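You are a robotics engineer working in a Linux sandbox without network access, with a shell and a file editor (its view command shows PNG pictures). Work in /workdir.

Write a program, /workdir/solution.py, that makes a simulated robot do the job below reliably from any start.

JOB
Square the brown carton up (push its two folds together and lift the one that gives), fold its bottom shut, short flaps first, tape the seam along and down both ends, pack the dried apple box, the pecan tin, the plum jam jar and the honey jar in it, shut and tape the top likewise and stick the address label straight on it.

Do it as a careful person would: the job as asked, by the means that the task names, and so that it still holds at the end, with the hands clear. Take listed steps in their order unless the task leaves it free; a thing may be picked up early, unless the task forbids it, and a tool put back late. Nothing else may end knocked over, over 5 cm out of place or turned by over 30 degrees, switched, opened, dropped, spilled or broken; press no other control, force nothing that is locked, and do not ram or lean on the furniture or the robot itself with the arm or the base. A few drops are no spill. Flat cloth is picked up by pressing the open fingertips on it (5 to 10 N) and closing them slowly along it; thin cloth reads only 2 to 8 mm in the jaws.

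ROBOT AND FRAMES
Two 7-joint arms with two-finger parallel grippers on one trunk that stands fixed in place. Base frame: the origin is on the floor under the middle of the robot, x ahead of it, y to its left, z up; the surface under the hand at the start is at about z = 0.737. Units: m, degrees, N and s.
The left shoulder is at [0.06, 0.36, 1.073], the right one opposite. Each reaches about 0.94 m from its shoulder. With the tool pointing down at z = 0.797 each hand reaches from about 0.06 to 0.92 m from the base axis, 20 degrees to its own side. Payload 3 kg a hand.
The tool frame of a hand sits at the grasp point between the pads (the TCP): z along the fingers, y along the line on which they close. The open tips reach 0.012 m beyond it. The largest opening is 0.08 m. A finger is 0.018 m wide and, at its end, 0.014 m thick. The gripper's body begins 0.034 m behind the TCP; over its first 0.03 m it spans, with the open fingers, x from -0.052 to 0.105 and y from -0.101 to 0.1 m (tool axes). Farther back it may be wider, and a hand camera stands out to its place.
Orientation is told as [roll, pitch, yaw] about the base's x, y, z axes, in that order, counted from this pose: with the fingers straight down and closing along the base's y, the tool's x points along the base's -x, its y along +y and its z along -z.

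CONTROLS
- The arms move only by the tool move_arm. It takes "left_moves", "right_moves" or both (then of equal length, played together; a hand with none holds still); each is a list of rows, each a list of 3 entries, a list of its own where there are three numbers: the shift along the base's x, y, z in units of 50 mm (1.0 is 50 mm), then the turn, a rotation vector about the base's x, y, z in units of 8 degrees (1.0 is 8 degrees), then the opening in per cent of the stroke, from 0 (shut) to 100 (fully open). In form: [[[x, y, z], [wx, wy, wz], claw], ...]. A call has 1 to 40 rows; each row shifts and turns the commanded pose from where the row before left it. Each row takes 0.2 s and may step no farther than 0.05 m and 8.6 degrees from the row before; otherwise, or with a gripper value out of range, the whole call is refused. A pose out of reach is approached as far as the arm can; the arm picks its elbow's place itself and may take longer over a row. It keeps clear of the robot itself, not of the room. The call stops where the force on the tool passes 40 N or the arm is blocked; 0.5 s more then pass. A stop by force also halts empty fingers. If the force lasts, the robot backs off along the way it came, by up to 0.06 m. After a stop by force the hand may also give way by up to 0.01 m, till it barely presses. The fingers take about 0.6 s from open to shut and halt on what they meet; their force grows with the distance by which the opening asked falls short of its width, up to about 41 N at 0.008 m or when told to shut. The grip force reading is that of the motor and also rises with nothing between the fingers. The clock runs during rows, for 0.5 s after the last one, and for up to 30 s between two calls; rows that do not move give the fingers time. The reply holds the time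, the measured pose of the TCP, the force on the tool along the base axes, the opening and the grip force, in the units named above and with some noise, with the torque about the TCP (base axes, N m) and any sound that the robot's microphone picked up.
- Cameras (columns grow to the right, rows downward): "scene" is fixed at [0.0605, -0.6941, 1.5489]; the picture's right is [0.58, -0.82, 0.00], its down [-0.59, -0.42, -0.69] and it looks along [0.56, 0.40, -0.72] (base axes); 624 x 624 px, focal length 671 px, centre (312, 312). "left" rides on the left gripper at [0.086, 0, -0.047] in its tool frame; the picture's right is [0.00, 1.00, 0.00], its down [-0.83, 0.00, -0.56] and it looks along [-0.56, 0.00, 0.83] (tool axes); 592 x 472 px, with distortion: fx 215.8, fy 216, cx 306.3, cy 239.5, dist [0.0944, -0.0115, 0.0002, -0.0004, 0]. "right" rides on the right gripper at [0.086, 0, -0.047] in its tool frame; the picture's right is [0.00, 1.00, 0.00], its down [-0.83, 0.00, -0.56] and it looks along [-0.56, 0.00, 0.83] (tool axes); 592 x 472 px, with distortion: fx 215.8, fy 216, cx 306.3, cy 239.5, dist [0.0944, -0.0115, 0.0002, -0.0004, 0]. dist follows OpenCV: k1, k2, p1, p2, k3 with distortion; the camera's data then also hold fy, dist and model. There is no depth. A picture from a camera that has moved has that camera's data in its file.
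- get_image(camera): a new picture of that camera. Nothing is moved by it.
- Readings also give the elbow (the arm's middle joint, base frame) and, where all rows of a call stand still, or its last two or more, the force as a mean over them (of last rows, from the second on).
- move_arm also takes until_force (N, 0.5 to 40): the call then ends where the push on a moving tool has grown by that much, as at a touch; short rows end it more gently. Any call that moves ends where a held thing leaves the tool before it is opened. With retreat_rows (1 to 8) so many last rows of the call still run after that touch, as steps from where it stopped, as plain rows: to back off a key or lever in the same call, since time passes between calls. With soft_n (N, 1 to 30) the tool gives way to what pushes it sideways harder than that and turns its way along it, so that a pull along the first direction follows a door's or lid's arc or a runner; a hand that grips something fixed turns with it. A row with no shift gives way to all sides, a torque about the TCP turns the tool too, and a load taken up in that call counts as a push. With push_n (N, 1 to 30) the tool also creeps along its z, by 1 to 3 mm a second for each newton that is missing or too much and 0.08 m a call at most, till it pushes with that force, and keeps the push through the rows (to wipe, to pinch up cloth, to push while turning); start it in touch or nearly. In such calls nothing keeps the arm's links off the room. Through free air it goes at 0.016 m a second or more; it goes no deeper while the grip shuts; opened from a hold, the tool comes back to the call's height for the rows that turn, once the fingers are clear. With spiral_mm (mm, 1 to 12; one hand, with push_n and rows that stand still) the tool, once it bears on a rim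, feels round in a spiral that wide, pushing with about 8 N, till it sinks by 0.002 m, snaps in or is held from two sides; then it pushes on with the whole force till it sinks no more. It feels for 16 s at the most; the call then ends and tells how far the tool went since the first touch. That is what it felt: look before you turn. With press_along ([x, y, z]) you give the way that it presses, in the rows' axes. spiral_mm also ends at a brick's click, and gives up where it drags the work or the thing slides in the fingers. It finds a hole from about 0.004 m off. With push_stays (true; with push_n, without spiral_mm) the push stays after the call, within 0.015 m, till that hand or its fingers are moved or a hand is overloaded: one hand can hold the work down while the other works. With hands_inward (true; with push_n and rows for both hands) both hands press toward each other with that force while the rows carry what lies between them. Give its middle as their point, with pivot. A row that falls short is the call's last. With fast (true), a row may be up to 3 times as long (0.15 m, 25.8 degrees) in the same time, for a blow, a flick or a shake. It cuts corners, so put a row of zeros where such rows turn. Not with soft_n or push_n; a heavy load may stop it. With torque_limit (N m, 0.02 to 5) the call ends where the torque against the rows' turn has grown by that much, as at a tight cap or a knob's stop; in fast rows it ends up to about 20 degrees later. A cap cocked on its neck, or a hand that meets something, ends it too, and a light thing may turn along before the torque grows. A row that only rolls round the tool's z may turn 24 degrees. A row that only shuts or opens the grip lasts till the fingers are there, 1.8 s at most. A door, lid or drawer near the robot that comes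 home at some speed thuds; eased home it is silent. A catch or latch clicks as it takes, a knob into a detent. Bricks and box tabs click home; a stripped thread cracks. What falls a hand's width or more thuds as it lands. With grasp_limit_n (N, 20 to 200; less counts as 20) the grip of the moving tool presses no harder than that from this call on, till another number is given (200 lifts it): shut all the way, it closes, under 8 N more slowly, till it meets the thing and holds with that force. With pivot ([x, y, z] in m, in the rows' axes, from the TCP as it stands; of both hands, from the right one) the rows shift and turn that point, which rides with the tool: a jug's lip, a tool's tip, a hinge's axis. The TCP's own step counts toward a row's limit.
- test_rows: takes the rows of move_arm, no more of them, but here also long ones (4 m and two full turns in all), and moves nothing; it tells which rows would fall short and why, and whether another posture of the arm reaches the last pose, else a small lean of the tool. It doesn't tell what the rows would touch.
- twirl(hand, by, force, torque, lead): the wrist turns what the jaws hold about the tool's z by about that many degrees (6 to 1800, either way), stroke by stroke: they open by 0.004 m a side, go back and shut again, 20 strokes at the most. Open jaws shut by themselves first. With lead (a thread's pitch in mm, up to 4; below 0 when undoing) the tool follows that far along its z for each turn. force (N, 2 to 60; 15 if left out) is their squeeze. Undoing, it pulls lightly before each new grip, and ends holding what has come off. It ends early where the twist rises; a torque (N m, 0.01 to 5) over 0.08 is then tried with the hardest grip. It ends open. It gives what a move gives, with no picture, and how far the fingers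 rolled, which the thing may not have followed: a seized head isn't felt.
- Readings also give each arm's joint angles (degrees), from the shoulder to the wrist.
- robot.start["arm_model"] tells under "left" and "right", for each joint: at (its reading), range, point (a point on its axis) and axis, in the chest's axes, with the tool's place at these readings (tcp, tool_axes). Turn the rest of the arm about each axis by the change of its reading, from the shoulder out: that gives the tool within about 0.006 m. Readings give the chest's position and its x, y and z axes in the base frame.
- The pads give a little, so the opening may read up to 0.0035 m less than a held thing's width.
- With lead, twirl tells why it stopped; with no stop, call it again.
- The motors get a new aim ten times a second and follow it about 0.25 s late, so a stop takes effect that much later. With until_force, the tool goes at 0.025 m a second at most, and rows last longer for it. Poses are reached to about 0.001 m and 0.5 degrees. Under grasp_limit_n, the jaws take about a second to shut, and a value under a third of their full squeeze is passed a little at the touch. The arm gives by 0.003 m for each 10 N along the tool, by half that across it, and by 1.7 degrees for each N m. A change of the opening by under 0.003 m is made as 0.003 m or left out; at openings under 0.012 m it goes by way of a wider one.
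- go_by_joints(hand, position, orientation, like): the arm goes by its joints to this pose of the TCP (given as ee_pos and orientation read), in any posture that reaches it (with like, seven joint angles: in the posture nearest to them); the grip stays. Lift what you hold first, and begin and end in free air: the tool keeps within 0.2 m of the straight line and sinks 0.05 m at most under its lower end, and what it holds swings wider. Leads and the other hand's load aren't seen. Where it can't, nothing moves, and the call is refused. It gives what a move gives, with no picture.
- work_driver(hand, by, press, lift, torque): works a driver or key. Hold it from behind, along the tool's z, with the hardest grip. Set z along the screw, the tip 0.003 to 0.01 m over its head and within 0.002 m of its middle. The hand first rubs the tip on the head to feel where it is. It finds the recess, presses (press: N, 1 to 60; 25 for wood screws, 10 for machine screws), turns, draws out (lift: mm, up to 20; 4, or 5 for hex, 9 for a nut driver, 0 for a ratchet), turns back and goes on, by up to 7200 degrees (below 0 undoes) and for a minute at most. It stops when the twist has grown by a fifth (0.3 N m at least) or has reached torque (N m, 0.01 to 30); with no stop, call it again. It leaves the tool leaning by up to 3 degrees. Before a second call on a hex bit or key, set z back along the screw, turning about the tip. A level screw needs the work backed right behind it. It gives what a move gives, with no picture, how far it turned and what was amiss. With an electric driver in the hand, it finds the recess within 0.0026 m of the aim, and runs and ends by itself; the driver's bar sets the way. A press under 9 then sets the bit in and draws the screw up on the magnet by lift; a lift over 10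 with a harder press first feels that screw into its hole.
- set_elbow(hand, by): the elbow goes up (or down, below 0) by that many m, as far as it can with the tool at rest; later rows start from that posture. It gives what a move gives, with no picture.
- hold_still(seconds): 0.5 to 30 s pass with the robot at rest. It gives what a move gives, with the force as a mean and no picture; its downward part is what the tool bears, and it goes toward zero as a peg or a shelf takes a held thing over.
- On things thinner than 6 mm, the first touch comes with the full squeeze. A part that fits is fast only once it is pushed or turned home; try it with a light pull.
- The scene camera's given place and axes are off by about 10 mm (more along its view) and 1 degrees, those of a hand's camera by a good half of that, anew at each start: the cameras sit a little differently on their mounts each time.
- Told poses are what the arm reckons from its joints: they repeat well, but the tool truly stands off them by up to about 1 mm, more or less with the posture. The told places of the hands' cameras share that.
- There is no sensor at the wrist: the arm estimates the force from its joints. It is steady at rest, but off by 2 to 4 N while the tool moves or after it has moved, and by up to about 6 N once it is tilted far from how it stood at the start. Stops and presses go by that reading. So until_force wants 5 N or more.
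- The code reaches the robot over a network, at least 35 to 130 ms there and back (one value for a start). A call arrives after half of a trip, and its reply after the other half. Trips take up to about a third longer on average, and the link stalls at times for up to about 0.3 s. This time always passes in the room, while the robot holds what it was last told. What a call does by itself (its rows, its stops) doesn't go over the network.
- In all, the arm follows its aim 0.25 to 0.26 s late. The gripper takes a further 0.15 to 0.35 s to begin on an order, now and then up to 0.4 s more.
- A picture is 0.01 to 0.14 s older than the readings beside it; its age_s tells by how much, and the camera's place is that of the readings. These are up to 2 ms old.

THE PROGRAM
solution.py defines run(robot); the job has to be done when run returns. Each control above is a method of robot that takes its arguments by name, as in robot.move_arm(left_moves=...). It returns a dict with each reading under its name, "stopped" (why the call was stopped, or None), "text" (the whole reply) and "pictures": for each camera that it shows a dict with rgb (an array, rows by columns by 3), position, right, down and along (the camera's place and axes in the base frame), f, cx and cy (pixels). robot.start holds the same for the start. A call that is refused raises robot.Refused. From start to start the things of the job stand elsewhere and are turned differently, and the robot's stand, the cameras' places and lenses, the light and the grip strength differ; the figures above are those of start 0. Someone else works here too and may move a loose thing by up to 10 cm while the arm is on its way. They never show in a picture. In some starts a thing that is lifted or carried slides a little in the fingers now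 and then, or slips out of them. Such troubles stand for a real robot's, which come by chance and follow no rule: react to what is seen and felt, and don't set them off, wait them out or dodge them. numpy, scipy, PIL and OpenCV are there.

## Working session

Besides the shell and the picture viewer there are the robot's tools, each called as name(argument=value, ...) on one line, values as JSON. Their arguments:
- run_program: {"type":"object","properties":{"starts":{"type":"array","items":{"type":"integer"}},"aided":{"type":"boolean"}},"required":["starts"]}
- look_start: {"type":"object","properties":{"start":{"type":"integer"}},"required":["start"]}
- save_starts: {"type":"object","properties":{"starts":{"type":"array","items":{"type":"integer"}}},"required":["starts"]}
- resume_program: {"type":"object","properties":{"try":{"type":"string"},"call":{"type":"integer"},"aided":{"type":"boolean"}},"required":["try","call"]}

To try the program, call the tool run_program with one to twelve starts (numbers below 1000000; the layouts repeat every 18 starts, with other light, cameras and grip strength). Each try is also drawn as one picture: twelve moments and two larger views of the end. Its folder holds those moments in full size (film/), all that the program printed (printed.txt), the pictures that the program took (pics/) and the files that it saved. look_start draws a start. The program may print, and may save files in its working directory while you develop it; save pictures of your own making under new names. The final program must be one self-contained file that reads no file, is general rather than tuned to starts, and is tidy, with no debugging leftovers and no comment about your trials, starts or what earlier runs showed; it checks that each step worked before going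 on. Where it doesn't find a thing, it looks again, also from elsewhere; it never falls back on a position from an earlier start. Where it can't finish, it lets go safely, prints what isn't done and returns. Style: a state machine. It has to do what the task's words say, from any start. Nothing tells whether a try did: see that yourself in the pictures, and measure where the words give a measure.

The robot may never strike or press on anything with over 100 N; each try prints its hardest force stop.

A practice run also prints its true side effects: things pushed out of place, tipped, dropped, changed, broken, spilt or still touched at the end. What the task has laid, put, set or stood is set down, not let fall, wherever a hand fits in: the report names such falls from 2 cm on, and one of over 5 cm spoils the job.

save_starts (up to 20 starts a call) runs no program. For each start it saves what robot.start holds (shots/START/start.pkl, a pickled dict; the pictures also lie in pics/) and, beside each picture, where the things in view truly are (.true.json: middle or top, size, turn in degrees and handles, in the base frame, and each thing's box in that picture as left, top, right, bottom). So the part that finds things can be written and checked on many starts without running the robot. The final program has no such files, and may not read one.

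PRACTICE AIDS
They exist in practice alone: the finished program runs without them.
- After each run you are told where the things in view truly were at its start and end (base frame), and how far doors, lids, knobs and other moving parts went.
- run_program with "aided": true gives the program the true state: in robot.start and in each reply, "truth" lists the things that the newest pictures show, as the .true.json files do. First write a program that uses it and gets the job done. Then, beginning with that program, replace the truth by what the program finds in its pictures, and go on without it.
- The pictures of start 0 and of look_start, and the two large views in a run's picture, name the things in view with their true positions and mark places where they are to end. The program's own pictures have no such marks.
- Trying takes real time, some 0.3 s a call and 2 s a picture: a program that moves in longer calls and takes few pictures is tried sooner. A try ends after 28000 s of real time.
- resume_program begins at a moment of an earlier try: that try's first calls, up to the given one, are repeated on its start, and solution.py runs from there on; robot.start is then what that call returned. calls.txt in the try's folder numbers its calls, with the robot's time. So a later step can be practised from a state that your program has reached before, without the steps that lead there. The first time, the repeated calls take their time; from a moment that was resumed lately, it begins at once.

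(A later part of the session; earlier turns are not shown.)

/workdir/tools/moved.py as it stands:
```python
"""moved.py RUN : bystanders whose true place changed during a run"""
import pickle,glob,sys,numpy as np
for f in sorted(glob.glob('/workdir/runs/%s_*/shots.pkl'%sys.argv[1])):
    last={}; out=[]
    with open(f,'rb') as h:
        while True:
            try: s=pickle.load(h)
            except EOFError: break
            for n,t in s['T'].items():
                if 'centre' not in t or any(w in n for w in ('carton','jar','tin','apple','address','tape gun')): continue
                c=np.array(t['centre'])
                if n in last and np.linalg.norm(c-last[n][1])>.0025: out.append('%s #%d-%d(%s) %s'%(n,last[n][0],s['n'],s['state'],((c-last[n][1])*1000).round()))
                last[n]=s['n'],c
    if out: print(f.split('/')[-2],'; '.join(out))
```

```bash
cd /workdir; cat src/e_poses.py src/f_plan.py
```

```text
# --------------------------------------------------------------------------- tool poses
# A pose is (place, axes). These are given in the carton's frame: the origin is on the
# table under its middle and x runs along its seam (to the right while it lies, else ahead).

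TIP, HALF_FINGER, FINGER_OUT = 0.012, 0.009, 0.047
HALF_LENGTH, HALF_WIDTH = LENGTH / 2 + BOARD, WIDTH / 2 + BOARD
TUBE = 0.271
BOTTOM_HINGE, TOP_HINGE = 0.187, 0.103
STOP_AT, SQUARE_SHIFT, FLIP_SHIFT = -0.212, 0.08, -0.02
SQUARED_AT = STOP_AT + SQUARE_SHIFT + LENGTH / 2
GUN_GRASP = (vec(-0.088, -0.027, 0.029), tool(-Z, -X))
ROLLER, ROLLER_RADIUS = vec(0.1055, -0.06, 0.029), 0.012


def raised(pose, height):
    return pose[0] + Z * height, pose[1]


def backed(pose, way):
    return pose[0] - pose[1][:, 2] * way, pose[1]


def by_tips(point, axes):
    return point - axes[:, 2] * TIP, axes


def fold_stop(lean, shift, shear=0, rise=0.0):
    """The left fingers as a stop at the fold that stays on the table, or some way up the wall that rises from it."""
    axes = tool(leaning(X, lean), -X)
    point = vec(STOP_AT + shift, 0, 0.0025 + 0.016 * sin(lean) + 0.002 * (shear > 10))
    if rise:
        point = vec(STOP_AT + shift, 0, BOARD) + rot(Y, -shear) @ vec(rise, 0, BOARD)
    return by_tips(point + axes[:, 0] * HALF_FINGER, axes)


def fold_lift(shear, squeeze, lean, shift=0.0):
    """The right fingers against the fold that rises."""
    axes = tool(leaning(X, lean), X)
    fold = vec(STOP_AT + LENGTH + shift, 0, BOARD) + (WIDTH - squeeze) * vec(cos(shear), 0, sin(shear))
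    proud = BOARD * max(sin(shear - lean), sin(lean))
    return fold + axes @ vec(HALF_FINGER + proud, 0, -0.003), axes


def clamp(hand, point, camera, half):
    """The pads against a wall from the side, pointing a little down where both can still touch."""
    inward, lean = -SIDE[hand] * Y, -12 * camera[2]
    axes = tool(inward * cos(lean) + camera * sin(lean), camera)
    return by_tips(point - inward * (half + HALF_FINGER * abs(sin(lean))), axes)


def stand_clamp(hand, turned, lift=0.0, gap=0.0):
    """The lying tube held by its short walls and turned until its near end is up."""
    spin = rot(Y, turned)
    middle = Z * (TUBE / 2 * sin(turned) + HALF_WIDTH * cos(turned) + lift)
    pose = clamp(hand, middle + spin @ vec(-0.01, 0, 0.058), spin @ -X, HALF_LENGTH + gap)
    return Frame((0, 0, 90), 0)(pose)[0]


def flip_clamp(hand, turned, lift=0.0, gap=0.0):
    """The carton held by its long walls, turned end over end and brought a little nearer."""
    spin = rot(Y, turned)
    middle = vec(FLIP_SHIFT * turned / 180, 0, HALF_LENGTH * sin(turned) + 0.094 * abs(cos(turned)) + lift)
    return clamp(hand, middle + spin @ (Z * 0.011), spin @ -Z, HALF_WIDTH + gap)


def short_pair(hand, angle, radius):
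    """The inner finger of an open hand on a short flap of the bottom."""
    out = -SIDE[hand] * X
    axes = tool(leaning(-out, 5), -Y)
    point = out * (0.122 - radius * sin(angle) + 0.007 * np.clip(3 * cos(angle), -1, 1))
    point = point + vec(0, 0.026, BOTTOM_HINGE - 0.002 + radius * cos(angle))
    return by_tips(point + axes[:, 1] * np.sign(axes[:, 1] @ out) * FINGER_OUT, axes)


def flap_pinch(side, hinge, camera):
    return vec(0, side * 0.087, hinge + 0.074), tool(-Z, camera)


def long_push(hand, hinge, angle, radius, lean=55):
    """The fingertips on the outside of the long flap on the hand's own side."""
    out = SIDE[hand] * Y
    axes, face = tool(leaning(-out, lean), Z), out * cos(angle) + Z * sin(angle)
    point = out * (0.087 - radius * sin(angle)) + Z * (hinge + radius * cos(angle))
    return by_tips(point + face * (BOARD / 2 + HALF_FINGER * abs(face @ axes[:, 0])), axes)


def flap_brace(angle, rise=0.0):
    """The left hand round the top's left flap, which is bent out by that angle."""
    bend = rot(X, -angle)
    return vec(0.025, 0.087, TOP_HINGE) + bend @ Z * (0.073 + rise), bend @ tool(leaning(X, 10), -X)


def splay_push(angle, radius, lean=5):
    """The right fingertips on the inside of the top's right flap."""
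    axes, face = tool(leaning(Y, lean), -Y), Y * cos(angle) - Z * sin(angle)
    point = vec(0, radius * sin(angle) - WIDTH / 2, LONG_WALL + radius * cos(angle))
    return by_tips(point + face * HALF_FINGER * abs(face @ axes[:, 0]), axes)


def short_push(end, angle, radius, lean=0):
    """The right fingers on a short flap of the top: first as a ramp on its edge, then with their tips."""
    axes, face = tool(leaning(end * X, lean), -X), end * X * cos(angle) + Z * sin(angle)
    point = vec(end * (0.12 - radius * sin(angle)), -0.026, 0.095 + radius * cos(angle)) + face * BOARD
    out = -end * axes[:, 0]
    if angle <= lean:
        return point + out * HALF_FINGER, axes
    return point + out * 0.008 * np.clip(3 * (face @ out), -1, 1) - axes[:, 2] * 0.011, axes


def short_hold(gap):
    """One right finger on the tip of each short flap."""
    return by_tips(vec(0, -0.025, TOP_HINGE - BOARD + gap), tool(-Z, -Y))


def seam_hold(top, gap):
    """One left finger on each long flap."""
    return vec(-0.05, 0, top + 0.016 + gap), rot(Z, -48) @ tool(leaning(X, 28), -X)


def edge_hold(top, gap):
    """The left fingers on the top, over its left wall."""
    return vec(0, 0.07, top + 0.014 + gap), tool(leaning(-Y, 55), Z)


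def gun_pose(x, z, slope, grasp=GUN_GRASP):
    """The right hand with the roller over the seam at (x, z) and the handle rising at that slope."""
    ahead = vec(cos(slope), 0, -sin(slope))
    gun = np.array([ahead, np.cross(-Y, ahead), -Y]).T
    return vec(x, 0, z) + gun @ (grasp[0] - ROLLER), gun @ grasp[1]


def rolling(x, z, facing, slope, grasp=GUN_GRASP):
    """The roller on the point (x, z) of a face, aimed deep enough to press it with about 7 N."""
    lever = 0.196 * sin(facing + slope - 170)
    off = ROLLER_RADIUS - max(0.0038, 0.002 + 0.208 * lever ** 2)
    return gun_pose(x + off * cos(facing), z + off * sin(facing), slope, grasp)


def box_grasp(height, turn, lean=0, offset=0.006):
    camera = heading(turn)
    return Z * height - camera * offset, tool(leaning(-camera, lean), camera)


def box_slot(end, along, height, lean=0):
    """The right hand across the open carton, with its camera to the left."""
    return vec(end * along, -0.027, height), rot(Y, lean) @ tool(-Z, Y)


def jar_slot(side, lean, height):
    return vec(0, side * (0.028 + 0.0008 * lean), height), tool(leaning(side * Y, lean), -side * Y)


def label_pinch(along, height, camera):
    """In the label's frame: the fingers over and under its free end."""
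    return vec(along - 0.054, 0, FEEDER_HEIGHT + height), tool(leaning(X, 57), camera)


def label_lay(along, height, lean, camera):
    return vec(along, 0.043, TOP_HINGE + BOARD / 2 + height), tool(leaning(X, lean), camera)


# --------------------------------------------------------------------------- room and reach

SHOULDER = {hand: vec(0.06, 0.36 * SIDE[hand], 1.073) for hand in HANDS}
WRIST = 0.207
PALM = np.vstack([
    grid((-0.03, 0, 0.03), span(0, 0.1, 0.025), (-0.036, -0.07, -0.1)),
    grid((-0.052, 0.055, 0.08, 0.105), (-0.024, 0, 0.024), (-0.035, -0.07)),
    grid((-0.088, -0.06), (-0.03, 0, 0.03), (-0.11, -0.135, -0.16)),
    *(circle(0.046, z) for z in (-0.11, -0.15)),
    *(circle(0.06, z) for z in (-0.18, -0.22, -0.26)),
])


def hand_points(pose, claw=100):
    """Points on the hand and the wrist."""
    half = 0.0004 * claw
    fingers = [grid((-HALF_FINGER, HALF_FINGER), (-half - thick, -half, half, half + thick), [z])
               for z, thick in ((TIP, 0.014), (-0.012, 0.018), (-0.03, 0.026))]
    return np.vstack([PALM, *fingers]) @ pose[1].T + pose[0]


def solid_points(solid):
    """Points along the edges of a solid."""
    points = []
    for part in solid:
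        for ends in (np.roll(part, 1, 1), part[::-1]):
            for a, b in zip(part.reshape(-1, 3), ends.reshape(-1, 3)):
                points.append(np.linspace(a, b, 1 + int(norm(b - a) / 0.025), endpoint=False))
    return np.vstack(points)


def in_tool(points, grasp):
    return (points - grasp[0]) @ grasp[1]


def distance(points, part):
    """How far the points lie outside a block or a drum, at least; below 0 inside it."""
    edges = np.array([part[0, 1], part[0, -1], part[1, 0]]) - part[0, 0]
    size, offsets = np.linalg.norm(edges, axis=1), points - part.mean((0, 1))
    a, b, c = np.moveaxis(np.abs(offsets @ (edges.T / size)) - size / 2, -1, 0)
    if len(part[0]) > 4:
        a = b = np.linalg.norm(np.cross(offsets, unit(edges[2])), axis=-1) - norm(part[0, 0] - part[0].mean(0))
    return np.maximum(np.maximum(a, b), c)


def twist(axes):
    """How far the tool is turned about its fingers, apart from its lean."""
    turn = axes @ DOWN
    return np.degrees(np.arctan2(turn[..., 1, 0] - turn[..., 0, 1], turn[..., 0, 0] + turn[..., 1, 1]))


def wrist_angle(hand, place, axes):
    """About what the last joint reads in this pose."""
    arm = place - SHOULDER[hand]
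    ahead = np.degrees(np.arctan2(arm[..., 1], arm[..., 0]))
    aside = axes[..., 1, 2] * cos(ahead) - axes[..., 0, 2] * sin(ahead)
    return wrap(SIDE[hand] * (twist(axes) - ahead + 85 * aside) + 45) - 45


def reach(hand, place, axes):
    """By how much the arm could stretch farther."""
    arm = place - WRIST * axes[..., 2] - SHOULDER[hand]
    along = (arm * axes[..., 2]).sum(-1)
    return 0.71 - np.hypot(along, np.sqrt((arm ** 2).sum(-1) - along ** 2) - 0.088)


def ease(hand, place, axes):
    """How far the arm is from being stretched out, folded up or at the end of its last joint."""
    unfolded = np.linalg.norm(place - WRIST * axes[..., 2] - SHOULDER[hand], axis=-1) - 0.252
    turn_left = 164 - np.abs(wrist_angle(hand, place, axes) + 45)
    return np.minimum(np.minimum(reach(hand, place, axes), unfolded), 0.002 * turn_left)


def blend(hand, start, goal):
    """Poses on the way from start to goal, with the wrist turning the way that it can go."""
    turn = SIDE[hand] * (wrist_angle(hand, *goal) - wrist_angle(hand, *start))
    turn += wrap(twist(goal[1]) - twist(start[1]) - turn)
    ends = [np.r_[place, rotvec(axes @ DOWN @ rot(Z, -twist(axes))), twist(start[1]) + extra]
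            for (place, axes), extra in ((start, 0), (goal, turn))]
    count = 2 + int(max(norm(goal[0] - start[0]) / 0.038, norm((ends[1] - ends[0])[3:]) / 7))
    return [(v[:3], matrix(v[3:6]) @ rot(Z, v[6]) @ DOWN) for v in np.linspace(*ends, count)]


def within_reach(hand, pose, height):
    """The pose lifted to at least that height and drawn in as far as the arm needs."""
    place, axes = pose
    if place[2] >= height:
        return pose
    place = vec(place[0], place[1], height)
    while reach(hand, place, axes) < 0.012:
        place = place + 0.005 * unit((SHOULDER[hand] - place) * (1, 1, 0))
    return place, axes


def viewpoint(hand, target, away, yaw, tilt):
    """A pose from which the hand's camera looks at target, as near to that yaw and tilt as it can."""
    ahead = bearing(target - SHOULDER[hand])
    for share in np.linspace(0, 1, 11):
        level, slant = heading(yaw + share * wrap(ahead - yaw)), tilt + share * max(0, 55 - tilt)
        along, down = leaning(level, slant), leaning(level, slant + 90)
        axes = np.array([np.cross(down, along), down, along]).T @ CAMERA_AXES.T
        place = target - along * away - axes @ CAMERA_AT
        if ease(hand, place, axes) > 0.02:
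            break
    return place, axes


def elbow_room(left, right):
    """How far the left wrist stays from the right arm, with the hands in these poses."""
    wrist, arm = (place - WRIST * axes[..., 2] - SHOULDER["right"] for place, axes in (left, right))
    return np.cross(arm, wrist)[..., 2] / np.linalg.norm(arm[..., :2], axis=-1) - 0.135


def wrist_room(left):
    """About how much nearer the left hand could come before its wrist is bent back to the stop."""
    place, axes = left
    arm = (place - WRIST * axes[..., 2] - SHOULDER["left"]) * (1, 1, 0)
    length = np.linalg.norm(arm, axis=-1)
    return length - 0.5 * (arm * axes[..., 2]).sum(-1) / length - 0.19


def handle_room(right):
    """How far the end of the held tape gun's handle stays from the right shoulder's post and crosspiece."""
    place, axes = right
    end = place + 0.101 * axes[..., 0] - SHOULDER["right"]
    across = np.cross(Z, place - WRIST * axes[..., 2] - SHOULDER["right"])
    across /= np.linalg.norm(across, axis=-1, keepdims=True)
    nearest = across * np.clip((end * across).sum(-1, keepdims=True), -0.075, 0.075)
    return np.linalg.norm([end - nearest, end * (1, 1, 0)], axis=-1).min(0) - 0.078


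def room_inside(points):
    """How far points, in the open carton's frame, stay from its walls and flaps; the right flap is bent out."""
    x, y, z = points[points[:, 2] < TOP_HINGE + FLAP + 0.005].T
    return np.min([LENGTH / 2 - np.abs(x), WIDTH / 2 - y, WIDTH / 2 + y + np.maximum(0, z - TOP_HINGE)])


class Sweep:
    """The room that a stage of the work needs round the carton, and the poses that it must reach."""

    def __init__(self, poses, points, feet, gaps=()):
        self.poses, self.feet, self.gaps = poses, feet, gaps
        points = np.vstack([points] + [hand_points(pose) for hand in poses for pose in poses[hand]])
        points = points[np.argsort(points[:, 2])]
        _, lowest = np.unique(np.round(points[:, :2] / 0.015), axis=0, return_index=True)
        self.points = points[lowest][points[lowest, 2] < 0.3]


def squaring_sweep():
    squared = Frame((SQUARED_AT, 0, 0), 0)
    poses = {"left": [fold_stop(3, 0), fold_stop(10, 0.06), fold_stop(23, 0.07), fold_stop(46, 0.04, 112, 0.06)],
             "right": [fold_lift(2, -0.015, 15), fold_lift(50, 0, 35, 0.06), fold_lift(135, 0, 35, SQUARE_SHIFT)]}
    for hand in HANDS:
        poses[hand] += squared(stand_clamp(hand, 0, 0, 0.012), stand_clamp(hand, 90, 0, 0.03),
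                               short_pair(hand, -10, 0.12), short_pair(hand, 90, 0.05))
    tubes = [placed(lying_carton(shear), (SQUARED_AT + WIDTH / 2 * cos(shear), 0, 0), 0) for shear in (60, 135)]
    points = solid_points(lying_carton(2) + tubes[0] + tubes[1] + [drum(0.153, 0, SQUARED_AT)])
    feet = np.vstack([grid((-0.205, 0.12), (-0.05, 0.05), [0]), corners_of([block(0.25, 0.18, 0, SQUARED_AT)])])
    return Sweep(poses, points, feet, [(wrist_room, [fold_stop(46, 0.04, 112, 0.06)])])


def closing_sweep():
    poses, flipped = {hand: [] for hand in HANDS}, Frame((FLIP_SHIFT, 0, 0), 0)
    splayed = placed(resting(carton(90, (90,) * 4, (-85, 0, 0, 0))), flipped.pose, 0)
    points = [solid_points(splayed + [block(0.31, 0.18, 0.1, FLIP_SHIFT / 2, z=0.05), block(0.25, 0.18, 0)])]
    for hinge, there in ((BOTTOM_HINGE, Frame((0, 0, 0), 0)), (TOP_HINGE, flipped)):
        poses["left"] += there(seam_hold(hinge, 0.06), edge_hold(hinge, 0))
        for x, z, slope in ((0.147, -0.044, 97), (0.155, 0.1, 97), (-0.136, -0.045, 33), (-0.142, -0.005, 35),
                            (-0.155, -0.04, 45)):
            (place, axes), = there(gun_pose(x, hinge + z, slope))
            poses["right"].append((place, axes))
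            points.append(in_tool(solid_points(SHAPES[GUN][0].solid), GUN_GRASP) @ axes.T + place)
    for hand in HANDS:
        poses[hand] += [flip_clamp(hand, turned, 0, 0.012) for turned in (0, 180)]
        poses[hand] += [flip_clamp(hand, turned, 0.05) for turned in (45, 90, 135)]
        poses[hand] += [long_push(hand, BOTTOM_HINGE, 95, 0.04)]
    poses["left"] += flipped(flap_brace(0, 0.04), long_push("left", TOP_HINGE, -25, 0.08, 88))
    poses["right"] += flipped(long_push("right", TOP_HINGE, -75, 0.1, 75), box_slot(1, 0.02, 0.24),
                              box_slot(-1, 0.03, 0.03), short_push(-1, -10, 0.085, 45), short_push(1, -10, 0.085, 45))
    gaps = [(elbow_room, flipped(seam_hold(0, 0), gun_pose(0.17, 0, 97))),
            (handle_room, [gun_pose(-0.129, 0.145, 33)]), (handle_room, flipped(gun_pose(-0.135, 0.095, 35)))]
    return Sweep(poses, np.vstack(points), corners_of([block(0.25, 0.18, 0)]), gaps)


class Room:
    """The table and what stands on it."""

    def __init__(self, table, top):
        self.table, self.top, self.things = table, top, {}

    def places(self, step, border=0.0):
        """Places (x, y, 0) all over the part of the table that the arms may get to."""
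        places = grid(span(0.62, 0.38, step), span(-0.24, 0.8, step), [0])
        return places[distance(places + Z * self.table, self.top) < -border]

    def clearance(self, points, names):
        """The least distance of a set of points (or of each of many) from the named things."""
        gaps = [distance(points, part).min(-1) for name in names for part in self.things[name].blocks]
        return np.min(gaps + [np.ones(points.shape[:-2])], axis=0)

    def others(self, *names):
        return [name for name in self.things if name not in names]

    def margins(self, sweep, spots):
        """For each spot: the room and reach to spare for the sweep, and how many goods are in its way."""
        origins, turns = spots * (1, 1, 0) + Z * self.table, np.array([rot(Z, yaw) for yaw in spots[:, 2]])
        spare = -distance(origins[:, None] + sweep.feet @ turns.swapaxes(1, 2), self.top).max(1)
        for hand, poses in sweep.poses.items():
            for place, axes in poses:
                spare = np.minimum(spare, ease(hand, origins + turns @ place, turns @ axes))
        for gap, poses in sweep.gaps:
            spare = np.minimum(spare, gap(*((origins + turns @ place, turns @ axes) for place, axes in poses)))
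        in_way = np.zeros(len(spots))
        for batch in np.array_split(np.flatnonzero(spare > min(0, spare.max()) - 0.02), 20):
            points = origins[batch, None] + sweep.points @ turns[batch].swapaxes(1, 2)
            spare[batch] = np.minimum(spare[batch], self.clearance(points, (GUN, LABEL, LEAFLET)))
            in_way[batch] = sum(self.clearance(points, [name]) < 0.01 for name in GOODS if name in self.things)
        return spare, in_way
```

```bash
cd /workdir; cat src/g_arms.py src/d_things.py src/z_dev.py
```

```text
# --------------------------------------------------------------------------- the arms

HOME = {"left": (vec(0.37, 0.5, 1.1), DOWN), "right": (vec(0.39, -0.64, 1.1), DOWN)}
ELBOW_UP = [0, -4, 0, 128, 0, 55, 0]
MOST_ROWS = 40


class Arms:
    """Cuts paths of poses into rows, sends them and keeps the newest readings."""

    def __init__(self, robot):
        self.robot, self.reading = robot, dict(robot.start)
        self.cameras = {hand: Camera() for hand in HANDS}
        self.claw = dict.fromkeys(HANDS, 100)
        self.aim = {hand: self.pose(hand) for hand in HANDS}
        self.heard = ""

    def pose(self, hand):
        turn = Rotation.from_euler("xyz", self.reading[hand + "_orientation"], degrees=True)
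        return vec(*self.reading[hand + "_ee_pos"]), turn.as_matrix() @ DOWN

    def force(self, hand):
        return vec(*self.reading[hand + "_force"])

    def opening(self, hand):
        return self.reading[hand + "_grip_width"]

    def call(self, control, **arguments):
        try:
            reply = getattr(self.robot, control)(**arguments)
        except self.robot.Refused as refusal:
            raise Trouble(f"{control} was refused: {refusal}") from refusal
        self.reading.update(reply)
        self.heard += " ".join(line for line in reply["text"].splitlines() if "heard" in line)
        return reply

    def move(self, paths, step=0.04, claw=None, touching=False, **options):
        """Take each hand through its poses; returns whether a touch that was asked for ended the move.

        With touching, the path goes on from the last aim, so that a press is kept as it is.
        """
        here = {hand: self.aim[hand] if touching else self.pose(hand) for hand in paths}
        rows = {hand: [] for hand in paths}
        if claw is not None:
            self.claw.update(dict.fromkeys(paths, claw))
        for k in range(max(map(len, paths.values()))):
            there = {hand: path[min(k, len(path) - 1)] for hand, path in paths.items()}
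            change = {h: (there[h][0] - here[h][0], rotvec(there[h][1] @ here[h][1].T)) for h in paths}
            count = 1 + int(max(max(norm(shift) / step, norm(turn) / 8.2) for shift, turn in change.values()))
            for hand, (shift, turn) in change.items():
                row = [(shift / count / 0.05).tolist(), (turn / count / 8).tolist(), float(self.claw[hand])]
                rows[hand] += [row] * count
            here = there
        self.aim.update(here)
        allowed = 0.03
        for first in range(0, max(map(len, rows.values())), MOST_ROWS):
            part = {hand + "_moves": rows[hand][first:first + MOST_ROWS] for hand in paths}
            stopped = self.call("move_arm", **part, **options)["stopped"]
            if "out of reach" in self.reading["text"]:
                allowed = 0.01
            if stopped:
                self.aim.update({hand: self.pose(hand) for hand in paths})
                if "until_force" in options and "left the tool" not in stopped:
                    return True
                raise Trouble(stopped)
        for hand in paths:
            if norm(self.pose(hand)[0] - here[hand][0]) > allowed:
                self.aim.update({hand: self.pose(hand) for hand in paths})
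                raise FellShort(f"the {hand} hand did not get where it was sent")
        return False

    def grip(self, hand, claw, **options):
        self.move({hand: [self.aim[hand]] * 2}, claw=claw, touching=True, **options)

    def press(self, hand, force):
        """Sink in small steps until the hand bears down with that force; returns how far its aim sank."""
        start = self.aim[hand][0][2]
        for _ in range(10):
            missing = force - self.force(hand)[2]
            if abs(missing) < 1 + force / 10:
                return start - self.aim[hand][0][2]
            self.move({hand: [raised(self.aim[hand], -np.clip(missing / 3000, -0.004, 0.004))]}, touching=True)
        raise Trouble(f"the {hand} hand found nothing to press on")

    def wait(self, seconds):
        self.call("hold_still", seconds=seconds)

    def twisted(self, hand, degrees):
        joints = self.reading[hand + "_joint angles"]
        return max(abs(joints[2]), abs(joints[4])) > degrees

    def by_joints(self, hand, pose, posture):
        angles = Rotation.from_matrix(pose[1] @ DOWN).as_euler("xyz", degrees=True)
        self.call("go_by_joints", hand=hand, position=pose[0].tolist(), orientation=angles.tolist(), like=posture)
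        self.aim[hand] = pose

    def raise_elbows(self, hands):
        """Bring elbows that have swung aside back up, away from the trunk and the table."""
        for hand in hands:
            arm = backed(self.pose(hand), WRIST)[0] - SHOULDER[hand]
            if abs(heading(bearing(arm) + 90) @ (self.reading[hand + "_elbow"] - SHOULDER[hand])) > 0.1:
                self.call("set_elbow", hand=hand, by=0.3)

    def view(self, hand):
        picture = self.call("get_image", camera=hand)["pictures"][hand]
        return View(self.cameras[hand], picture, self.pose(hand), self.opening(hand))


# --------------------------------------------------------------------------- the things

class Shape:
    """One way that a thing can rest: its solid, the blocks that bound it and the colours on and round it."""

    def __init__(self, solid, probes, turns, inner, outer="table", bounds=None):
        self.solid, self.probes, self.turns = solid, probes, turns
        self.inner, self.outer, self.bounds = inner, outer, bounds or solid
        self.size = np.ptp(corners_of(solid), axis=0)

    def find(self, views, table, places):
        """The best match among the places (x, y, 0) on a table of that height."""
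        first = scores(views, self.probes[:2], places, table)
        poses = (places[np.argsort(-first)[:500], None] + grid([0], [0], self.turns)).reshape(-1, 3)
        score, matches = scores(views, self.probes, poses, table), []
        while len(matches) < 4 and score.max() >= (0.45 if matches else 0):
            guess = poses[score.argmax()]
            pose, edges = fit(views, lambda p: placed(self.solid, p, table), guess, (0.01, 0.01, 8),
                              self.inner, self.outer)
            met = [scores(views, [probe], pose[None], table)[0] for probe in self.probes]
            weakest = min(share / probe[2] for share, probe in zip(met, self.probes) if probe[2] > 0.25)
            matches.append(Found(self, pose, table, (0.6 * sum(met) + 0.4 * edges) * min(1, 0.7 + weakest)))
            score[np.linalg.norm((poses - guess)[:, :2], axis=1) < 0.05] = 0
        return max(matches, key=lambda match: match.trust)


class Frame:
    """A level frame on the table."""

    def __init__(self, pose, table):
        self.pose, self.yaw = vec(*pose[:3]), pose[2]
        self.origin, self.axes = vec(pose[0], pose[1], table), rot(Z, pose[2])

    def at(self, x, y, z):
        return self.origin + self.axes @ vec(x, y, z)

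    def moved(self, along):
        return Frame([*self.at(along, 0, 0)[:2], self.yaw], self.origin[2])

    def __call__(self, *poses):
        """These tool poses, given in this frame, in the base frame."""
        return [(self.origin + self.axes @ place, self.axes @ axes) for place, axes in poses]

    def local(self, points):
        return (points - self.origin) @ self.axes


class Found(Frame):
    """Where a thing was seen, and how far the pictures bear that out (0 to 1)."""

    def __init__(self, shape, pose, table, trust):
        super().__init__(pose, table)
        self.shape, self.trust = shape, trust
        self.blocks = placed(shape.bounds, pose, table)


def box_shape(length, width, height, colour):
    probes = [(frame(length - 0.012, width - 0.008, height - 0.004), colour, 0.4),
              (grid(span(0, 0.04, 0.01), (-0.01, 0.01), [height / 2]), colour + " white", 0.3),
              (frame(length + 0.04, width + 0.04, height / 2), "not " + colour, 0.3)]
    bounds = [block(length + 0.005, width + 0.005, height)]
    return Shape([block(length, width, height)], probes, range(0, 180, 10), "not table card", bounds=bounds)


def jar_shape(top):
    probes = [(np.vstack([circle(0.008, JAR_HEIGHT), circle(0.016, JAR_HEIGHT)]), top, 0.5),
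              (circle(0.02, JAR_HEIGHT / 2), "not table", 0.2),
              (circle(0.042, JAR_HEIGHT), "not white " + top, 0.3)]
    bounds = [drum(JAR_RADIUS + 0.004, JAR_HEIGHT)]
    return Shape([drum(JAR_RADIUS, JAR_HEIGHT)], probes, [0], "not table", bounds=bounds)


def lying_jar_shapes(colour):
    """x points to the lid. The label may hide the body's colour, and the outline is almost square: both ways are tried."""
    def back(*along):
        return np.vstack([grid(along, [sin(a) * JAR_RADIUS], [(1 + cos(a)) * JAR_RADIUS]) for a in range(-40, 41, 20)])

    around = circle(0.05, JAR_RADIUS)
    probes = [(back(0.011, 0.017, 0.024), colour, 0.28), (back(-0.02, -0.011, -0.002), colour + " paper cream", 0.14),
              (frame(0.05, 0.044, JAR_RADIUS), "not table", 0.26), (around, "not " + colour, 0.14), (around, "table", 0.18)]
    solid = resting([drum(JAR_RADIUS, JAR_HEIGHT, z=-JAR_HEIGHT / 2)], rot(Y, 90))
    return [Shape(solid, probes, np.r_[span(way, 40, 10), span(way + 180, 40, 10)], "not table",
                  bounds=[block(0.062, 0.056, 2 * JAR_RADIUS)]) for way in (0, 90)]


def gun_shape():
    """The origin is the middle of the roll; x points to the nose."""
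    handle = block(0.127, 0.021, 0.027, -0.1255, -0.027, 0.016)
    probes = [(circle(0.02, 0.057), "red", 0.3), (circle(0.047, 0.056), "orange", 0.3),
              (grid(span(-0.13, 0.05, 0.01), [-0.027], [0.04]), "red pink", 0.4)]
    bounds = [drum(0.058, 0.058), handle, block(0.08, 0.06, 0.058, 0.08, -0.045)]
    return Shape([drum(0.054, 0.049, z=0.006), handle], probes, range(0, 360, 4), "orange red", bounds=bounds)


def overturned_gun_shape():
    """The tape gun with its side plate up, which hides half of the roll."""
    handle = block(0.127, 0.021, 0.027, -0.1255, 0.027, 0.01)
    rim = circle(0.045, 0.052)
    probes = [(rim, "not table", 0.15), (rim, "orange", 0.05), (rim[rim[:, 1] < -0.02], "orange", 0.26),
              (grid(span(-0.135, 0.04, 0.01), [0.027], [0.033]), "red pink", 0.3),
              (grid(span(-0.01, 0.05, 0.025), (0.005, 0.03), [0.057]), "not orange red", 0.26)]
    bounds = [drum(0.058, 0.062), handle, block(0.08, 0.06, 0.07, 0.08, 0.045)]
    solid = [drum(0.054, 0.049, z=0.004), handle, block(0.11, 0.058, 0.002, -0.022, 0.016, 0.054)]
    return Shape(solid, probes, range(0, 360, 4), "not table", bounds=bounds)


def standing_gun_shape():
    """The tape gun on its roller and the end of its handle, with the side plate to its left."""
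    probes = [(circle(0.018, 0.1), "orange card", 0.14), (circle(0.03, 0.08), "orange red card", 0.26),
              (grid(span(-0.135, 0.04, 0.01), [0], [0.02]), "red pink", 0.3),
              (grid(span(-0.14, 0.03, 0.015), (-0.04, 0.04), [0.01]), "table", 0.1),
              (grid(span(0, 0.03, 0.015), (-0.06, 0.06), [0.07]), "not orange red", 0.2)]
    parts = gun_shape().solid + [block(0.11, 0.058, 0.002, -0.022, -0.016)]
    solid = resting([part - Z * 0.03 for part in parts], rot(Y, -7) @ rot(X, 90))
    return Shape(solid, probes, range(0, 360, 4), "not table", bounds=[block(0.32, 0.06, 0.115, -0.035)])


def label_shape():
    """The label on its feeder; x points from its free end into the feeder."""
    probes = [(frame(0.104, 0.068, FEEDER_HEIGHT), "white", 0.5),
              (frame(0.14, 0.1, FEEDER_HEIGHT), "table dark card", 0.5)]
    return Shape([block(0.115, 0.077, 0.001, z=FEEDER_HEIGHT)], probes, range(-72, 73, 6), "white", "table dark card",
                 [block(0.142, 0.12, FEEDER_HEIGHT + 0.003, 0.014)])


def laid_label_shape():
    probes = [(frame(0.104, 0.068, 0), "white", 0.5), (frame(0.14, 0.1, 0), "not white", 0.5)]
    return Shape([block(0.115, 0.077, 0.001)], probes, range(-90, 90, 6), "white", "not white")


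def leaflet_shape():
    """The origin is the middle of its lower edge; x points to where it leans."""
    up = vec(sin(28), 0, cos(28))
    across = span(0, 0.2, 0.025)
    probes = [(grid([0], (-0.02, 0, 0.02), [0]) + up * 0.015, "paper", 0.05),
              (grid([-0.015], (-0.02, 0, 0.02), [0]), "table card", 0.05),
              (np.vstack([grid([0], across, [0]) + up * rise for rise in (0.015, 0.04)]), "paper", 0.4),
              (grid([-0.015], across, [0]), "table card", 0.3),
              (grid([0.01], (-0.25, -0.235, 0.235, 0.25), [0]), "not paper", 0.2)]
    board, with_stand = (slab(-Y * 0.211, Y * 0.422, up * 0.3, np.cross(Y, up) * depth) for depth in (0.003, 0.17))
    return Shape([board], probes, range(-45, 46, 3), "paper", bounds=[with_stand])


JAR_RADIUS, JAR_HEIGHT, FEEDER_HEIGHT = 0.0255, 0.057, 0.075
APPLES, PECANS, JAM, HONEY = GOODS = ("dried apple box", "pecan tin", "plum jam jar", "honey jar")
CARTON, GUN, LABEL, LEAFLET = "carton", "tape gun", "address label", "leaflet"
STANDING_GUN, LAID_LABEL = standing_gun_shape(), laid_label_shape()
SHAPES = {
    APPLES: [box_shape(0.105, 0.052, 0.034, "green"), box_shape(0.105, 0.034, 0.052, "green")],
    PECANS: [box_shape(0.09, 0.054, 0.03, "blue"), box_shape(0.09, 0.03, 0.054, "blue")],
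    JAM: [jar_shape("pink"), *lying_jar_shapes("plum"), jar_shape("plum")],
    HONEY: [jar_shape("cream"), *lying_jar_shapes("orange"), jar_shape("orange")],
    GUN: [gun_shape(), overturned_gun_shape(), STANDING_GUN],
    LABEL: [label_shape()],
    LEAFLET: [leaflet_shape()],
}


def table_outline(views, table):
    """The corners of the table's top: it lies where the most of its colour and the least of others is seen."""
    xs, ys, poses, score = span(0.75, 0.6, 0.01), span(-0.2, 0.9, 0.01), [], []
    says = [1.0 * view.mask("table") - view.mask("not table paper card") for view in views]
    for yaw in range(-20, 21):
        cells = grid(xs, ys, [table]) @ rot(Z, yaw).T
        votes = np.sign(sum(view.lookup(say, view.project(cells)) for view, say in zip(views, says)))
        score.append(cv2.blur(votes.reshape(len(xs), -1), (121, 71), borderType=cv2.BORDER_CONSTANT).ravel())
        poses.append(cells + Z * (yaw - table))
    pose = np.array(poses)[score > np.max(score) - 0.006].mean(0)
    return placed([block(0.695, 1.2, 1.0, z=-0.5)], pose, table)[0]



# ======================================================================= DEV ONLY
import pickle, base64, time, traceback, sys, zlib
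np.set_printoptions(precision=1, suppress=True, linewidth=200)
TR = {}; FRESH = {}; NC = [0]; SHOTS = []
def log(*a):
    with open('log.txt', 'a') as f: print(*a, file=f)
def _f(v, k=1, d=0): return ','.join('%.*f' % (d, x * k) for x in v)
def _angles():
    return ' '.join(''.join(w[0] for w in n.split()[2:]) + '%d' % t['now'] for n, t in sorted(FRESH.items()) if 'now' in t and 'carton' in n and abs(t['now']) >= 2 and abs(t['now'] - 90) > 1 and 'back wall' not in n and 'right wall' not in n)
def _carton():
    t = FRESH.get('brown carton')
    return 'c%s y%.0f t%d' % (_f(t['centre'], 1000), t['yaw'], t['tilt']) if t else ''
def _take(r):
    tr = r.get('truth') or []
    if isinstance(tr, dict): tr = tr['things']
    FRESH.clear(); FRESH.update({t['name']: t for t in tr}); TR.update(FRESH)
def _where():
    f = sys._getframe(2); out = []
    while f:
        if isinstance(f.f_locals.get('self'), Worker) and f.f_code.co_name not in ('go', 'both', 'run', 'wrapped', 'push_long_flaps', 'roll', 'push', 'pinch'): out.append(f.f_code.co_name)
        f = f.f_back
    return out[0] if out and out[0] != 'travel' else '>' + (out[1] if len(out) > 1 else '')
_call = Arms.call
def call(self, control, **k):
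    NC[0] += 1
    try: r = _call(self, control, **k)
    except Trouble as e: log('#%d REFUSED' % NC[0], str(e)[:200]); raise
    _take(r)
    if control == 'get_image':
        h = k['camera']; p = dict(r['pictures'][h]); p['rgb'] = cv2.imencode('.png', np.asarray(p['rgb']))[1]
        with open('shots.pkl', 'ab') as f: pickle.dump(dict(n=NC[0], hand=h, pic=p, pose=self.pose(h), w=self.opening(h), T=dict(FRESH), tag=_where(), state=STATE[0]), f)
        log('#%d pic' % NC[0], h); return r
    hs = [h for h in HANDS if h + '_moves' in k or k.get('hand') == h or control == 'hold_still']
    s = ' | '.join('%s %s F%s w%.0f' % (h[0].upper(), _f(r[h + '_ee_pos'], 1000), _f(r[h + '_force']), r[h + '_grip_width'] * 1000) + (' M%s' % _f(r[h + '_moment'], 1, 1) if norm(r[h + '_moment']) > .45 else '') + (' e%.0f' % (1000 * norm(self.aim[h][0] - self.pose(h)[0])) if control == 'move_arm' and len(k[h + '_moves']) < 40 and norm(self.aim[h][0] - self.pose(h)[0]) > .003 else '') for h in hs)
    extra = ' '.join(l for l in r['text'].split('\n') if not l.startswith(('left_', 'right_', 'chest', 't:')) and 'joints allow' not in l and ' so far' not in l)
    log('#%d' % NC[0], _where(), s, _angles(), _carton(), ('!! ' + extra[:230]) if extra.strip() and control != 'set_elbow' else '', '' if control in ('move_arm', 'hold_still') else control.upper())
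    if 'reach' in extra or control == 'set_elbow' or control == 'go_by_joints' or any(r[h + '_joint angles'][5] < -5 or r[h + '_elbow'][2] < 1.15 for h in hs): log('    joints', *[_f(r[h + '_joint angles']) for h in hs])
    return r
Arms.call = call
def true_pose(name):
    t = FRESH.get({GUN: 'red tape gun'}.get(name, name)) or TR.get({GUN: 'red tape gun'}.get(name, name))
    if not t: return None
    p = vec(*t['centre'][:2], t['yaw'] + (90 if name in (LABEL, LEAFLET) else 0))
    p[:2] += (rot(Z, p[2]) @ {GUN: vec(.036, .0095 * cos(t['tilt']), 0), LEAFLET: vec(-.091, 0, 0)}.get(name, 0 * X))[:2]
    return p
def held_truth(place, axes):
    t = FRESH.get('red tape gun')
    return t and (GUN_GRASP[1] @ ((vec(*t['centre']) - place) @ axes) + GUN_GRASP[0]) * 1000 - (-36, -9.5, 29)
_match = Worker.match
def match(self, name, *a, **k):
    m = _match(self, name, *a, **k); p = true_pose(name)
    log('   see', name, _f(m.pose, 1, 3), 'trust %.2f' % m.trust, 'shape%d' % SHAPES[name].index(m.shape), '' if p is None else 'err %s %.1f' % (_f(m.pose[:2] - p[:2], 1000), 0 if 'jar' in name else wrap(m.yaw - p[2], 180)), 'tilt%d' % TR[name]['tilt'] if TR.get(name, {}).get('tilt', 0) > 5 and name != LEAFLET else '')
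    return m
Worker.match = match
_see = Worker.see_carton
def see_carton(self, *a, **k):
    r = _see(self, *a, **k); c = self.carton; s = ''
    for a, b in (('brown carton left wall', 'brown carton right wall'), ('brown carton', 'brown carton back wall')):
        if a in FRESH and b in FRESH: s = 'err %s' % _f(c.pose[:2] - (vec(*FRESH[a]['centre']) + FRESH[b]['centre'])[:2] / 2, 1000)
    if 'brown carton' in FRESH: s += ' yaw %.1f' % wrap(c.yaw - FRESH['brown carton']['yaw'], 180)
    log('   see carton', _f(c.pose, 1, 3), r, 'trust %.2f' % c.trust, s, '|', _angles()); return r
Worker.see_carton = see_carton
STATE = ['']
def dump(job):
    d = {k: v for k, v in job.__dict__.items() if k not in ('arms', 'room', 'squaring', 'closing', 'held', 'reserved')}
    d['gun_place'] = job.gun_place and job.gun_place.pose
    d['cams'] = {h: c.__dict__ for h, c in job.arms.cameras.items()}; d['claw'] = job.arms.claw
    d['room'] = job.room.table, job.room.top, {n: (f.pose, f.shape.solid if n == CARTON else SHAPES[n].index(f.shape)) for n, f in job.room.things.items()}
    return base64.b64encode(zlib.compress(pickle.dumps(d))).decode()
def load(job, text):
    d = pickle.loads(zlib.decompress(base64.b64decode(text)))
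    for h, c in d.pop('cams').items(): job.arms.cameras[h].__dict__.update({'card_hue': vec(.19, -.51), **c})
    job.packing = d.get('packing', False); d.pop('res', 0); d.pop('flip_shift', 0)
    job.arms.claw = d.pop('claw'); z, top, things = d.pop('room'); job.room = Room(z, top)
    for n, (p, s) in things.items():
        if n == CARTON: job.note_carton(s, p)
        else: job.room.things[n] = Found(SHAPES[n][s], p, z, 1)
    d['gun_place'] = Found(SHAPES[GUN][0], things[GUN][0] if d['gun_place'] is None else d['gun_place'], z, 1) if GUN in things or d['gun_place'] is not None else None
    d.pop('visits'); job.__dict__.update(d)
def _wrap(name):
    inner = getattr(Job, name)
    def wrapped(self):
        STATE[0] = name
        log('== %s @%d t%.0f real%.0f' % (name, NC[0], self.arms.reading['t'], time.time() - T0))
        with open('states.txt', 'a') as f: print(NC[0], name, dump(self), file=f)
        if name == STOP: raise SystemExit
        try: return inner(self)
        except Trouble as e:
            log('TROUBLE', name, e); NT[0] += 1
            if NT[0] > MAXT: raise SystemExit
            raise
    setattr(Job, name, wrapped)
for _n in Job.STEPS: _wrap(_n)
_feel = Job.feel_table
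def feel(self):
    z = self.room.table; _feel(self); t = TR.get('red tape gun') or TR.get('pecan tin')
    if t: log('   table seen %.1f felt %.1f' % tuple(1000 * (v - t['foot_top_z'][0]) for v in (z, self.room.table)))
Job.feel_table = feel
T0 = time.time(); NT = [0]; STOP = None; RESUME = None; MAXT = 2
def run(robot):
    _take(robot.start); job = Job(robot)
    try:
        if RESUME: NC[0] = RESUME[0]; load(job, RESUME[2]); job.run(RESUME[1])
        else: job.run()
    except SystemExit: pass
    except Exception: log('CRASH', traceback.format_exc())
    log('END', STATE[0], 't%.0f real%.0f' % (job.arms.reading['t'], time.time() - T0))
```

```bash
cd /workdir/tools; cat ed.py; cat build.sh; cat ../exp/gundrop.py; cat sum.sh; cat l.sh
```

```text
"""usage: from ed import *; rep(file, old, new); fn(file, name, newtext) replaces a def/class block"""
import re,glob
def _p(f): return glob.glob('/workdir/src/%s_*.py'%f)[0] if len(f)==1 else f
def rep(f,a,b,n=1):
    p=_p(f); s=open(p).read()
    assert s.count(a)>=1, 'missing in %s: %s'%(f,a[:70])
    assert n==0 or s.count(a)==n, '%d times: %s'%(s.count(a),a[:70])
    open(p,'w').write(s.replace(a,b))
def fn(f,name,new):
    p=_p(f); L=open(p).read().split('\n')
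    idx=[i for i,l in enumerate(L) if re.match(r'( {4})?(def|class) %s\b'%name,l)]
    assert len(idx)==1,(name,idx)
    i=idx[0]; ind=len(L[i])-len(L[i].lstrip()); j=i+1
    while j<len(L) and (not L[j].strip() or len(L[j])-len(L[j].lstrip())>ind): j+=1
    if new.strip():
        while not L[j-1].strip(): j-=1
        L[i:j]=new.strip('\n').split('\n')
    else: L[i:j]=[]
    open(p,'w').write('\n'.join(L))
#!/bin/bash
# build.sh final | build.sh dev [STOP=state] [MAXT=n] [from=rundir:state[:k]]
cd /workdir; cat src/[a-y]_*.py | grep -v '#DEV' > solution.py
[ "$1" = final ] && exit
cat src/[a-y]_*.py > solution.py
cat src/z_dev.py >> solution.py; shift
for a in "$@"; do case $a in
 STOP=*) echo "STOP='${a#STOP=}'" >> solution.py;;
 MAXT=*) echo $a >> solution.py;;
 +*) cat ${a#+} >> solution.py;;
 from=*) IFS=: read d s k <<< "${a#from=}"; l=$(grep " $s " runs/$d/states.txt | sed -n "${k:-1}p"); set -- $l; echo "RESUME=($1,'$2','$3')" >> solution.py; echo resume $d call $1;;
esac; done
python3 -c "import ast;ast.parse(open('solution.py').read())"

def lay_out(self):
    A = self.arms; T = self.room.table; rng = np.random.default_rng(int(1e5 * T) + self.visits['lay_out'])
    g = self.locate(GUN)
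    if g.shape is STANDING_GUN:
        self.lay_gun_over(g); return "lay_out"
    self.take(GUN, "right", gun_grasp)
    f = self.held["right"][1]
    if is_tipped(GUN, f):
        self.turn_gun_over(); self.park("left"); self.put("right", self.gun_place.pose); return "lay_out"
    if norm((f.pose - self.gun_place.pose)[:2]) > .02:
        self.put("right", self.gun_place.pose); return "lay_out"
    if self.visits['lay_out'] > 11: self.put("right", self.gun_place.pose); raise SystemExit
    h = rng.uniform(.06, .25); p = A.pose("right")
    A.move({"right": [raised(p, h)]})
    A.claw["right"] = 45
    A.call("move_arm", right_moves=[[[0, 0, .5], [0, 0, 0], 45]] * 4)
    log('SLIP h %.2f' % (h + .06)); A.aim["right"] = A.pose("right"); self.recover()
    return "lay_out"
Job.lay_out = lay_out; _wrap('lay_out')
Job.MOST_VISITS['lay_out'] = 2
#!/bin/bash
# sum.sh run : troubles and ends per start
for d in /workdir/runs/$1_start*; do echo "## ${d##*_}: $(grep -E '^END' $d/log.txt)"; grep -B1 -E '^(TROUBLE|CRASH)' $d/log.txt | grep -v '^--' | sed -E 's/ \(the readings.*//; s/; the commanded.*//' | cut -c1-${W:-200}; done
grep -H -E 'leant|was blocked' /workdir/runs/$1_start*/log.txt | sed 's/.*_start//' | sed -E "s# (M[-0-9.,]+|[a-z]+-?[0-9]+|c[-0-9,]+)\b##g" | cut -c1-150 | head -12
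python3 /workdir/tools/moved.py $1 | cut -c1-300
#!/bin/bash
# l.sh run start [from-state] [to-state]  : compact log
f=/workdir/runs/$1_start$2/log.txt
awk -v a="== $3" -v b="== ${4:-ZZZ}" 'index($0,a)==1{p=1} index($0,b)==1{exit} p' $f | grep -v -E '^#[0-9]+ (pic|>look|>park|park|lift|release|>take|>put) ' | sed -E 's/ (lw|rw|bw)8[0-9]//g; s/ t90//; s/ w80//g' | cut -c1-${W:-260}
```

```bash
cd /workdir; cat src/a_base.py; cat tools/st.py
```

```text
"""Erect, pack, tape and label a brown carton with two arms.

The job is a state machine (class Job). Things are found with the two hand cameras
by fitting simple solid models to their outlines; the cameras' mounts are first
calibrated on the flat carton. Units: metres, degrees, newtons.
"""
import contextlib
import itertools

import cv2
import numpy as np
from scipy.spatial.transform import Rotation

# --------------------------------------------------------------------------- geometry

X, Y, Z = np.eye(3)
DOWN = np.diag([-1.0, 1.0, -1.0])
HANDS = ("left", "right")
SIDE = {"left": 1, "right": -1}


def vec(*values):
    return np.array(values, float)


def unit(v):
    return np.asarray(v, float) / np.linalg.norm(v)


def norm(v):
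    return float(np.linalg.norm(v))


def cos(degrees):
    return np.cos(np.radians(degrees))


def sin(degrees):
    return np.sin(np.radians(degrees))


def heading(yaw):
    return vec(cos(yaw), sin(yaw), 0)


def bearing(v):
    return float(np.degrees(np.arctan2(v[1], v[0])))


def wrap(degrees, period=360):
    return (degrees + period / 2) % period - period / 2


def rot(axis, degrees):
    x, y, z = unit(axis)
    k = np.array([[0, -z, y], [z, 0, -x], [-y, x, 0]])
    return np.eye(3) + sin(degrees) * k + (1 - cos(degrees)) * k @ k


def rotvec(matrix):
    return Rotation.from_matrix(matrix).as_rotvec(degrees=True)


def matrix(rotation_vector):
    return cv2.Rodrigues(np.radians(rotation_vector))[0]


def tool(z, x):
    """Tool axes with the fingers along z and the camera's side as near x as it can be."""
    z = unit(z)
    x = unit(x - z * (z @ x))
    return np.array([x, np.cross(z, x), z]).T


def leaning(toward, degrees):
    """The direction that leans from straight down toward a level direction."""
    return toward * sin(degrees) - Z * cos(degrees)


class Trouble(Exception):
    """A step could not be done."""


class FellShort(Trouble):
    """A hand did not get where it was sent."""


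"""offline access to a dev run: job(run,state,k), shots(run), view(job,shot), plan(job, extra point sets)"""
import glob,pickle,os,sys
_src=''.join(open(f).read() for f in sorted(glob.glob('/workdir/src/[a-z]_*.py')))
open('/tmp/all.py','w').write(_src)
exec(compile(_src,'/tmp/all.py','exec'))
def log(*a): print(*a)
class _R:
    start=pickle.load(open('/workdir/shots/0/start.pkl','rb')); Refused=KeyError
def job(run,state=None,k=-1):
    L=[l.split() for l in open('/workdir/runs/%s/states.txt'%run)]
    L=[l for l in L if state in (None,l[1])]
    j=Job(_R()); load(j,L[k][2]); return j
def shots(run):
    out={}
    with open('/workdir/runs/%s/shots.pkl'%run,'rb') as f:
        while True:
            try: s=pickle.load(f)
            except EOFError: return out
            s['pic']['rgb']=cv2.imdecode(s['pic']['rgb'],1); out[s['n']]=s
def view(j,s):
    FRESH.clear(); FRESH.update(s['T']); TR.update(s['T'])
    return View(j.arms.cameras[s['hand']],s['pic'],s['pose'],s['w'])
def draw(v,solids=(),pts=None,masks=None):
    im=np.ascontiguousarray(np.clip(v.rgb,0,255).astype(np.uint8))
    if masks: im[v.mask(masks)]=(255,0,255)
    for so in solids:
        for part in so:
            P=np.round(v.project(part)*16).astype(np.int32)
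            for r in P: cv2.polylines(im,[r],True,(0,255,0),1,cv2.LINE_AA,4)
            if part.shape[1]==4:
                for a,b in zip(*P): cv2.line(im,tuple(map(int,a)),tuple(map(int,b)),(0,255,0),1,cv2.LINE_AA,4)
    if pts is not None:
        for p in v.project(pts): cv2.circle(im,(int(p[0]),int(p[1])),1,(255,0,0),-1)
    return im
def sheet(ims,cols=3,scale=1.0,out='/workdir/view/m.png'):
    h,w=max(i.shape[0] for i in ims),max(i.shape[1] for i in ims)
    ims=[np.pad(i,((0,h-i.shape[0]),(0,w-i.shape[1]),(0,0))) for i in ims]
    ims+= [ims[0]*0]*(-len(ims)%cols)
    m=np.vstack([np.hstack(ims[i:i+cols]) for i in range(0,len(ims),cols)])
    cv2.imwrite(out,cv2.resize(m,None,fx=scale,fy=scale,interpolation=cv2.INTER_AREA if scale<1 else cv2.INTER_CUBIC)[...,::-1])
def plan(j,*sets):
    im=np.full((450,700,3),255,np.uint8)
    px=lambda p:np.stack([250-p[...,1]*500,(1.15-p[...,0])*500],-1).astype(np.int32)
    cv2.polylines(im,[px(j.room.top[0])],True,(0,0,0))
    for s,c in zip(sets,((255,0,0),(0,160,0),(0,0,255))):
        for p,q in zip(px(s),s):
            if q[2]-j.room.table<.08: cv2.circle(im,tuple(map(int,p)),1,c,-1)
    for n,f in j.room.things.items():
        for b in f.blocks: cv2.polylines(im,[cv2.convexHull(px(b.reshape(-1,3)))],True,(0,0,0))
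        cv2.putText(im,n[:5],tuple(map(int,px(f.origin))),0,.4,(0,0,0))
    return im
def dump(job): return ''
def calibrated(run):
    global log
    keep,log=log,lambda *a:0
    j=job(run,'survey'); S=shots(run); V=[view(j,s) for s in list(S.values())[:8]]
    T=list(S.values())[3]['T']; c=(vec(*T['brown carton']['centre'])+T['brown carton back wall']['centre'])/2
    j.room.table=TR['pecan tin']['foot_top_z'][0]; j.map_room(V,[c[0],c[1],T['brown carton']['yaw']],.0001); log=keep; return j
import json
def fshots(run):
    """pictures of any run as shots"""
    out={}
    for f in sorted(glob.glob('/workdir/runs/%s/pics/*.json'%run)):
        n,hand=f.split('/')[-1][:-5].split('_')
        if hand not in HANDS or int(n)==0: continue
        p=json.load(open(f)); p['rgb']=cv2.imread(f[:-5]+'.png')[...,::-1]
        A=Rotation.from_matrix(np.array([p[k] for k in ('right','down','along')]).T).as_matrix()@CAMERA_AXES.T
        out[int(n)]=dict(n=int(n),hand=hand,pic=p,pose=(vec(*p['position'])-A@CAMERA_AT,A),w=.08,T={})
    return out
def fjob(run,table,pose):
    j=Job(_R()); S=fshots(run); V=[view(j,s) for s in list(S.values())[:8]]
    j.room.table=table; j.map_room(V,pose,.0001); return j,S,V
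def parts(j,sw,p):
    room=j.room; f=Frame(p,room.table)
    print(vec(*p)*(1000,1000,1),'feet %.0f'%(-distance(f.origin+sw.feet@f.axes.T,room.top).max()*1000),'gaps',vec(*[g(*f(*ps)) for g,ps in sw.gaps])*1000,'clear',vec(*[room.clearance(f.origin+sw.points@f.axes.T,[n]) for n in (GUN,LABEL,LEAFLET)])*1000)
    for h,ps in sw.poses.items(): print('   ',h,_f([ease(h,*q) for q in f(*ps)],1000))
```

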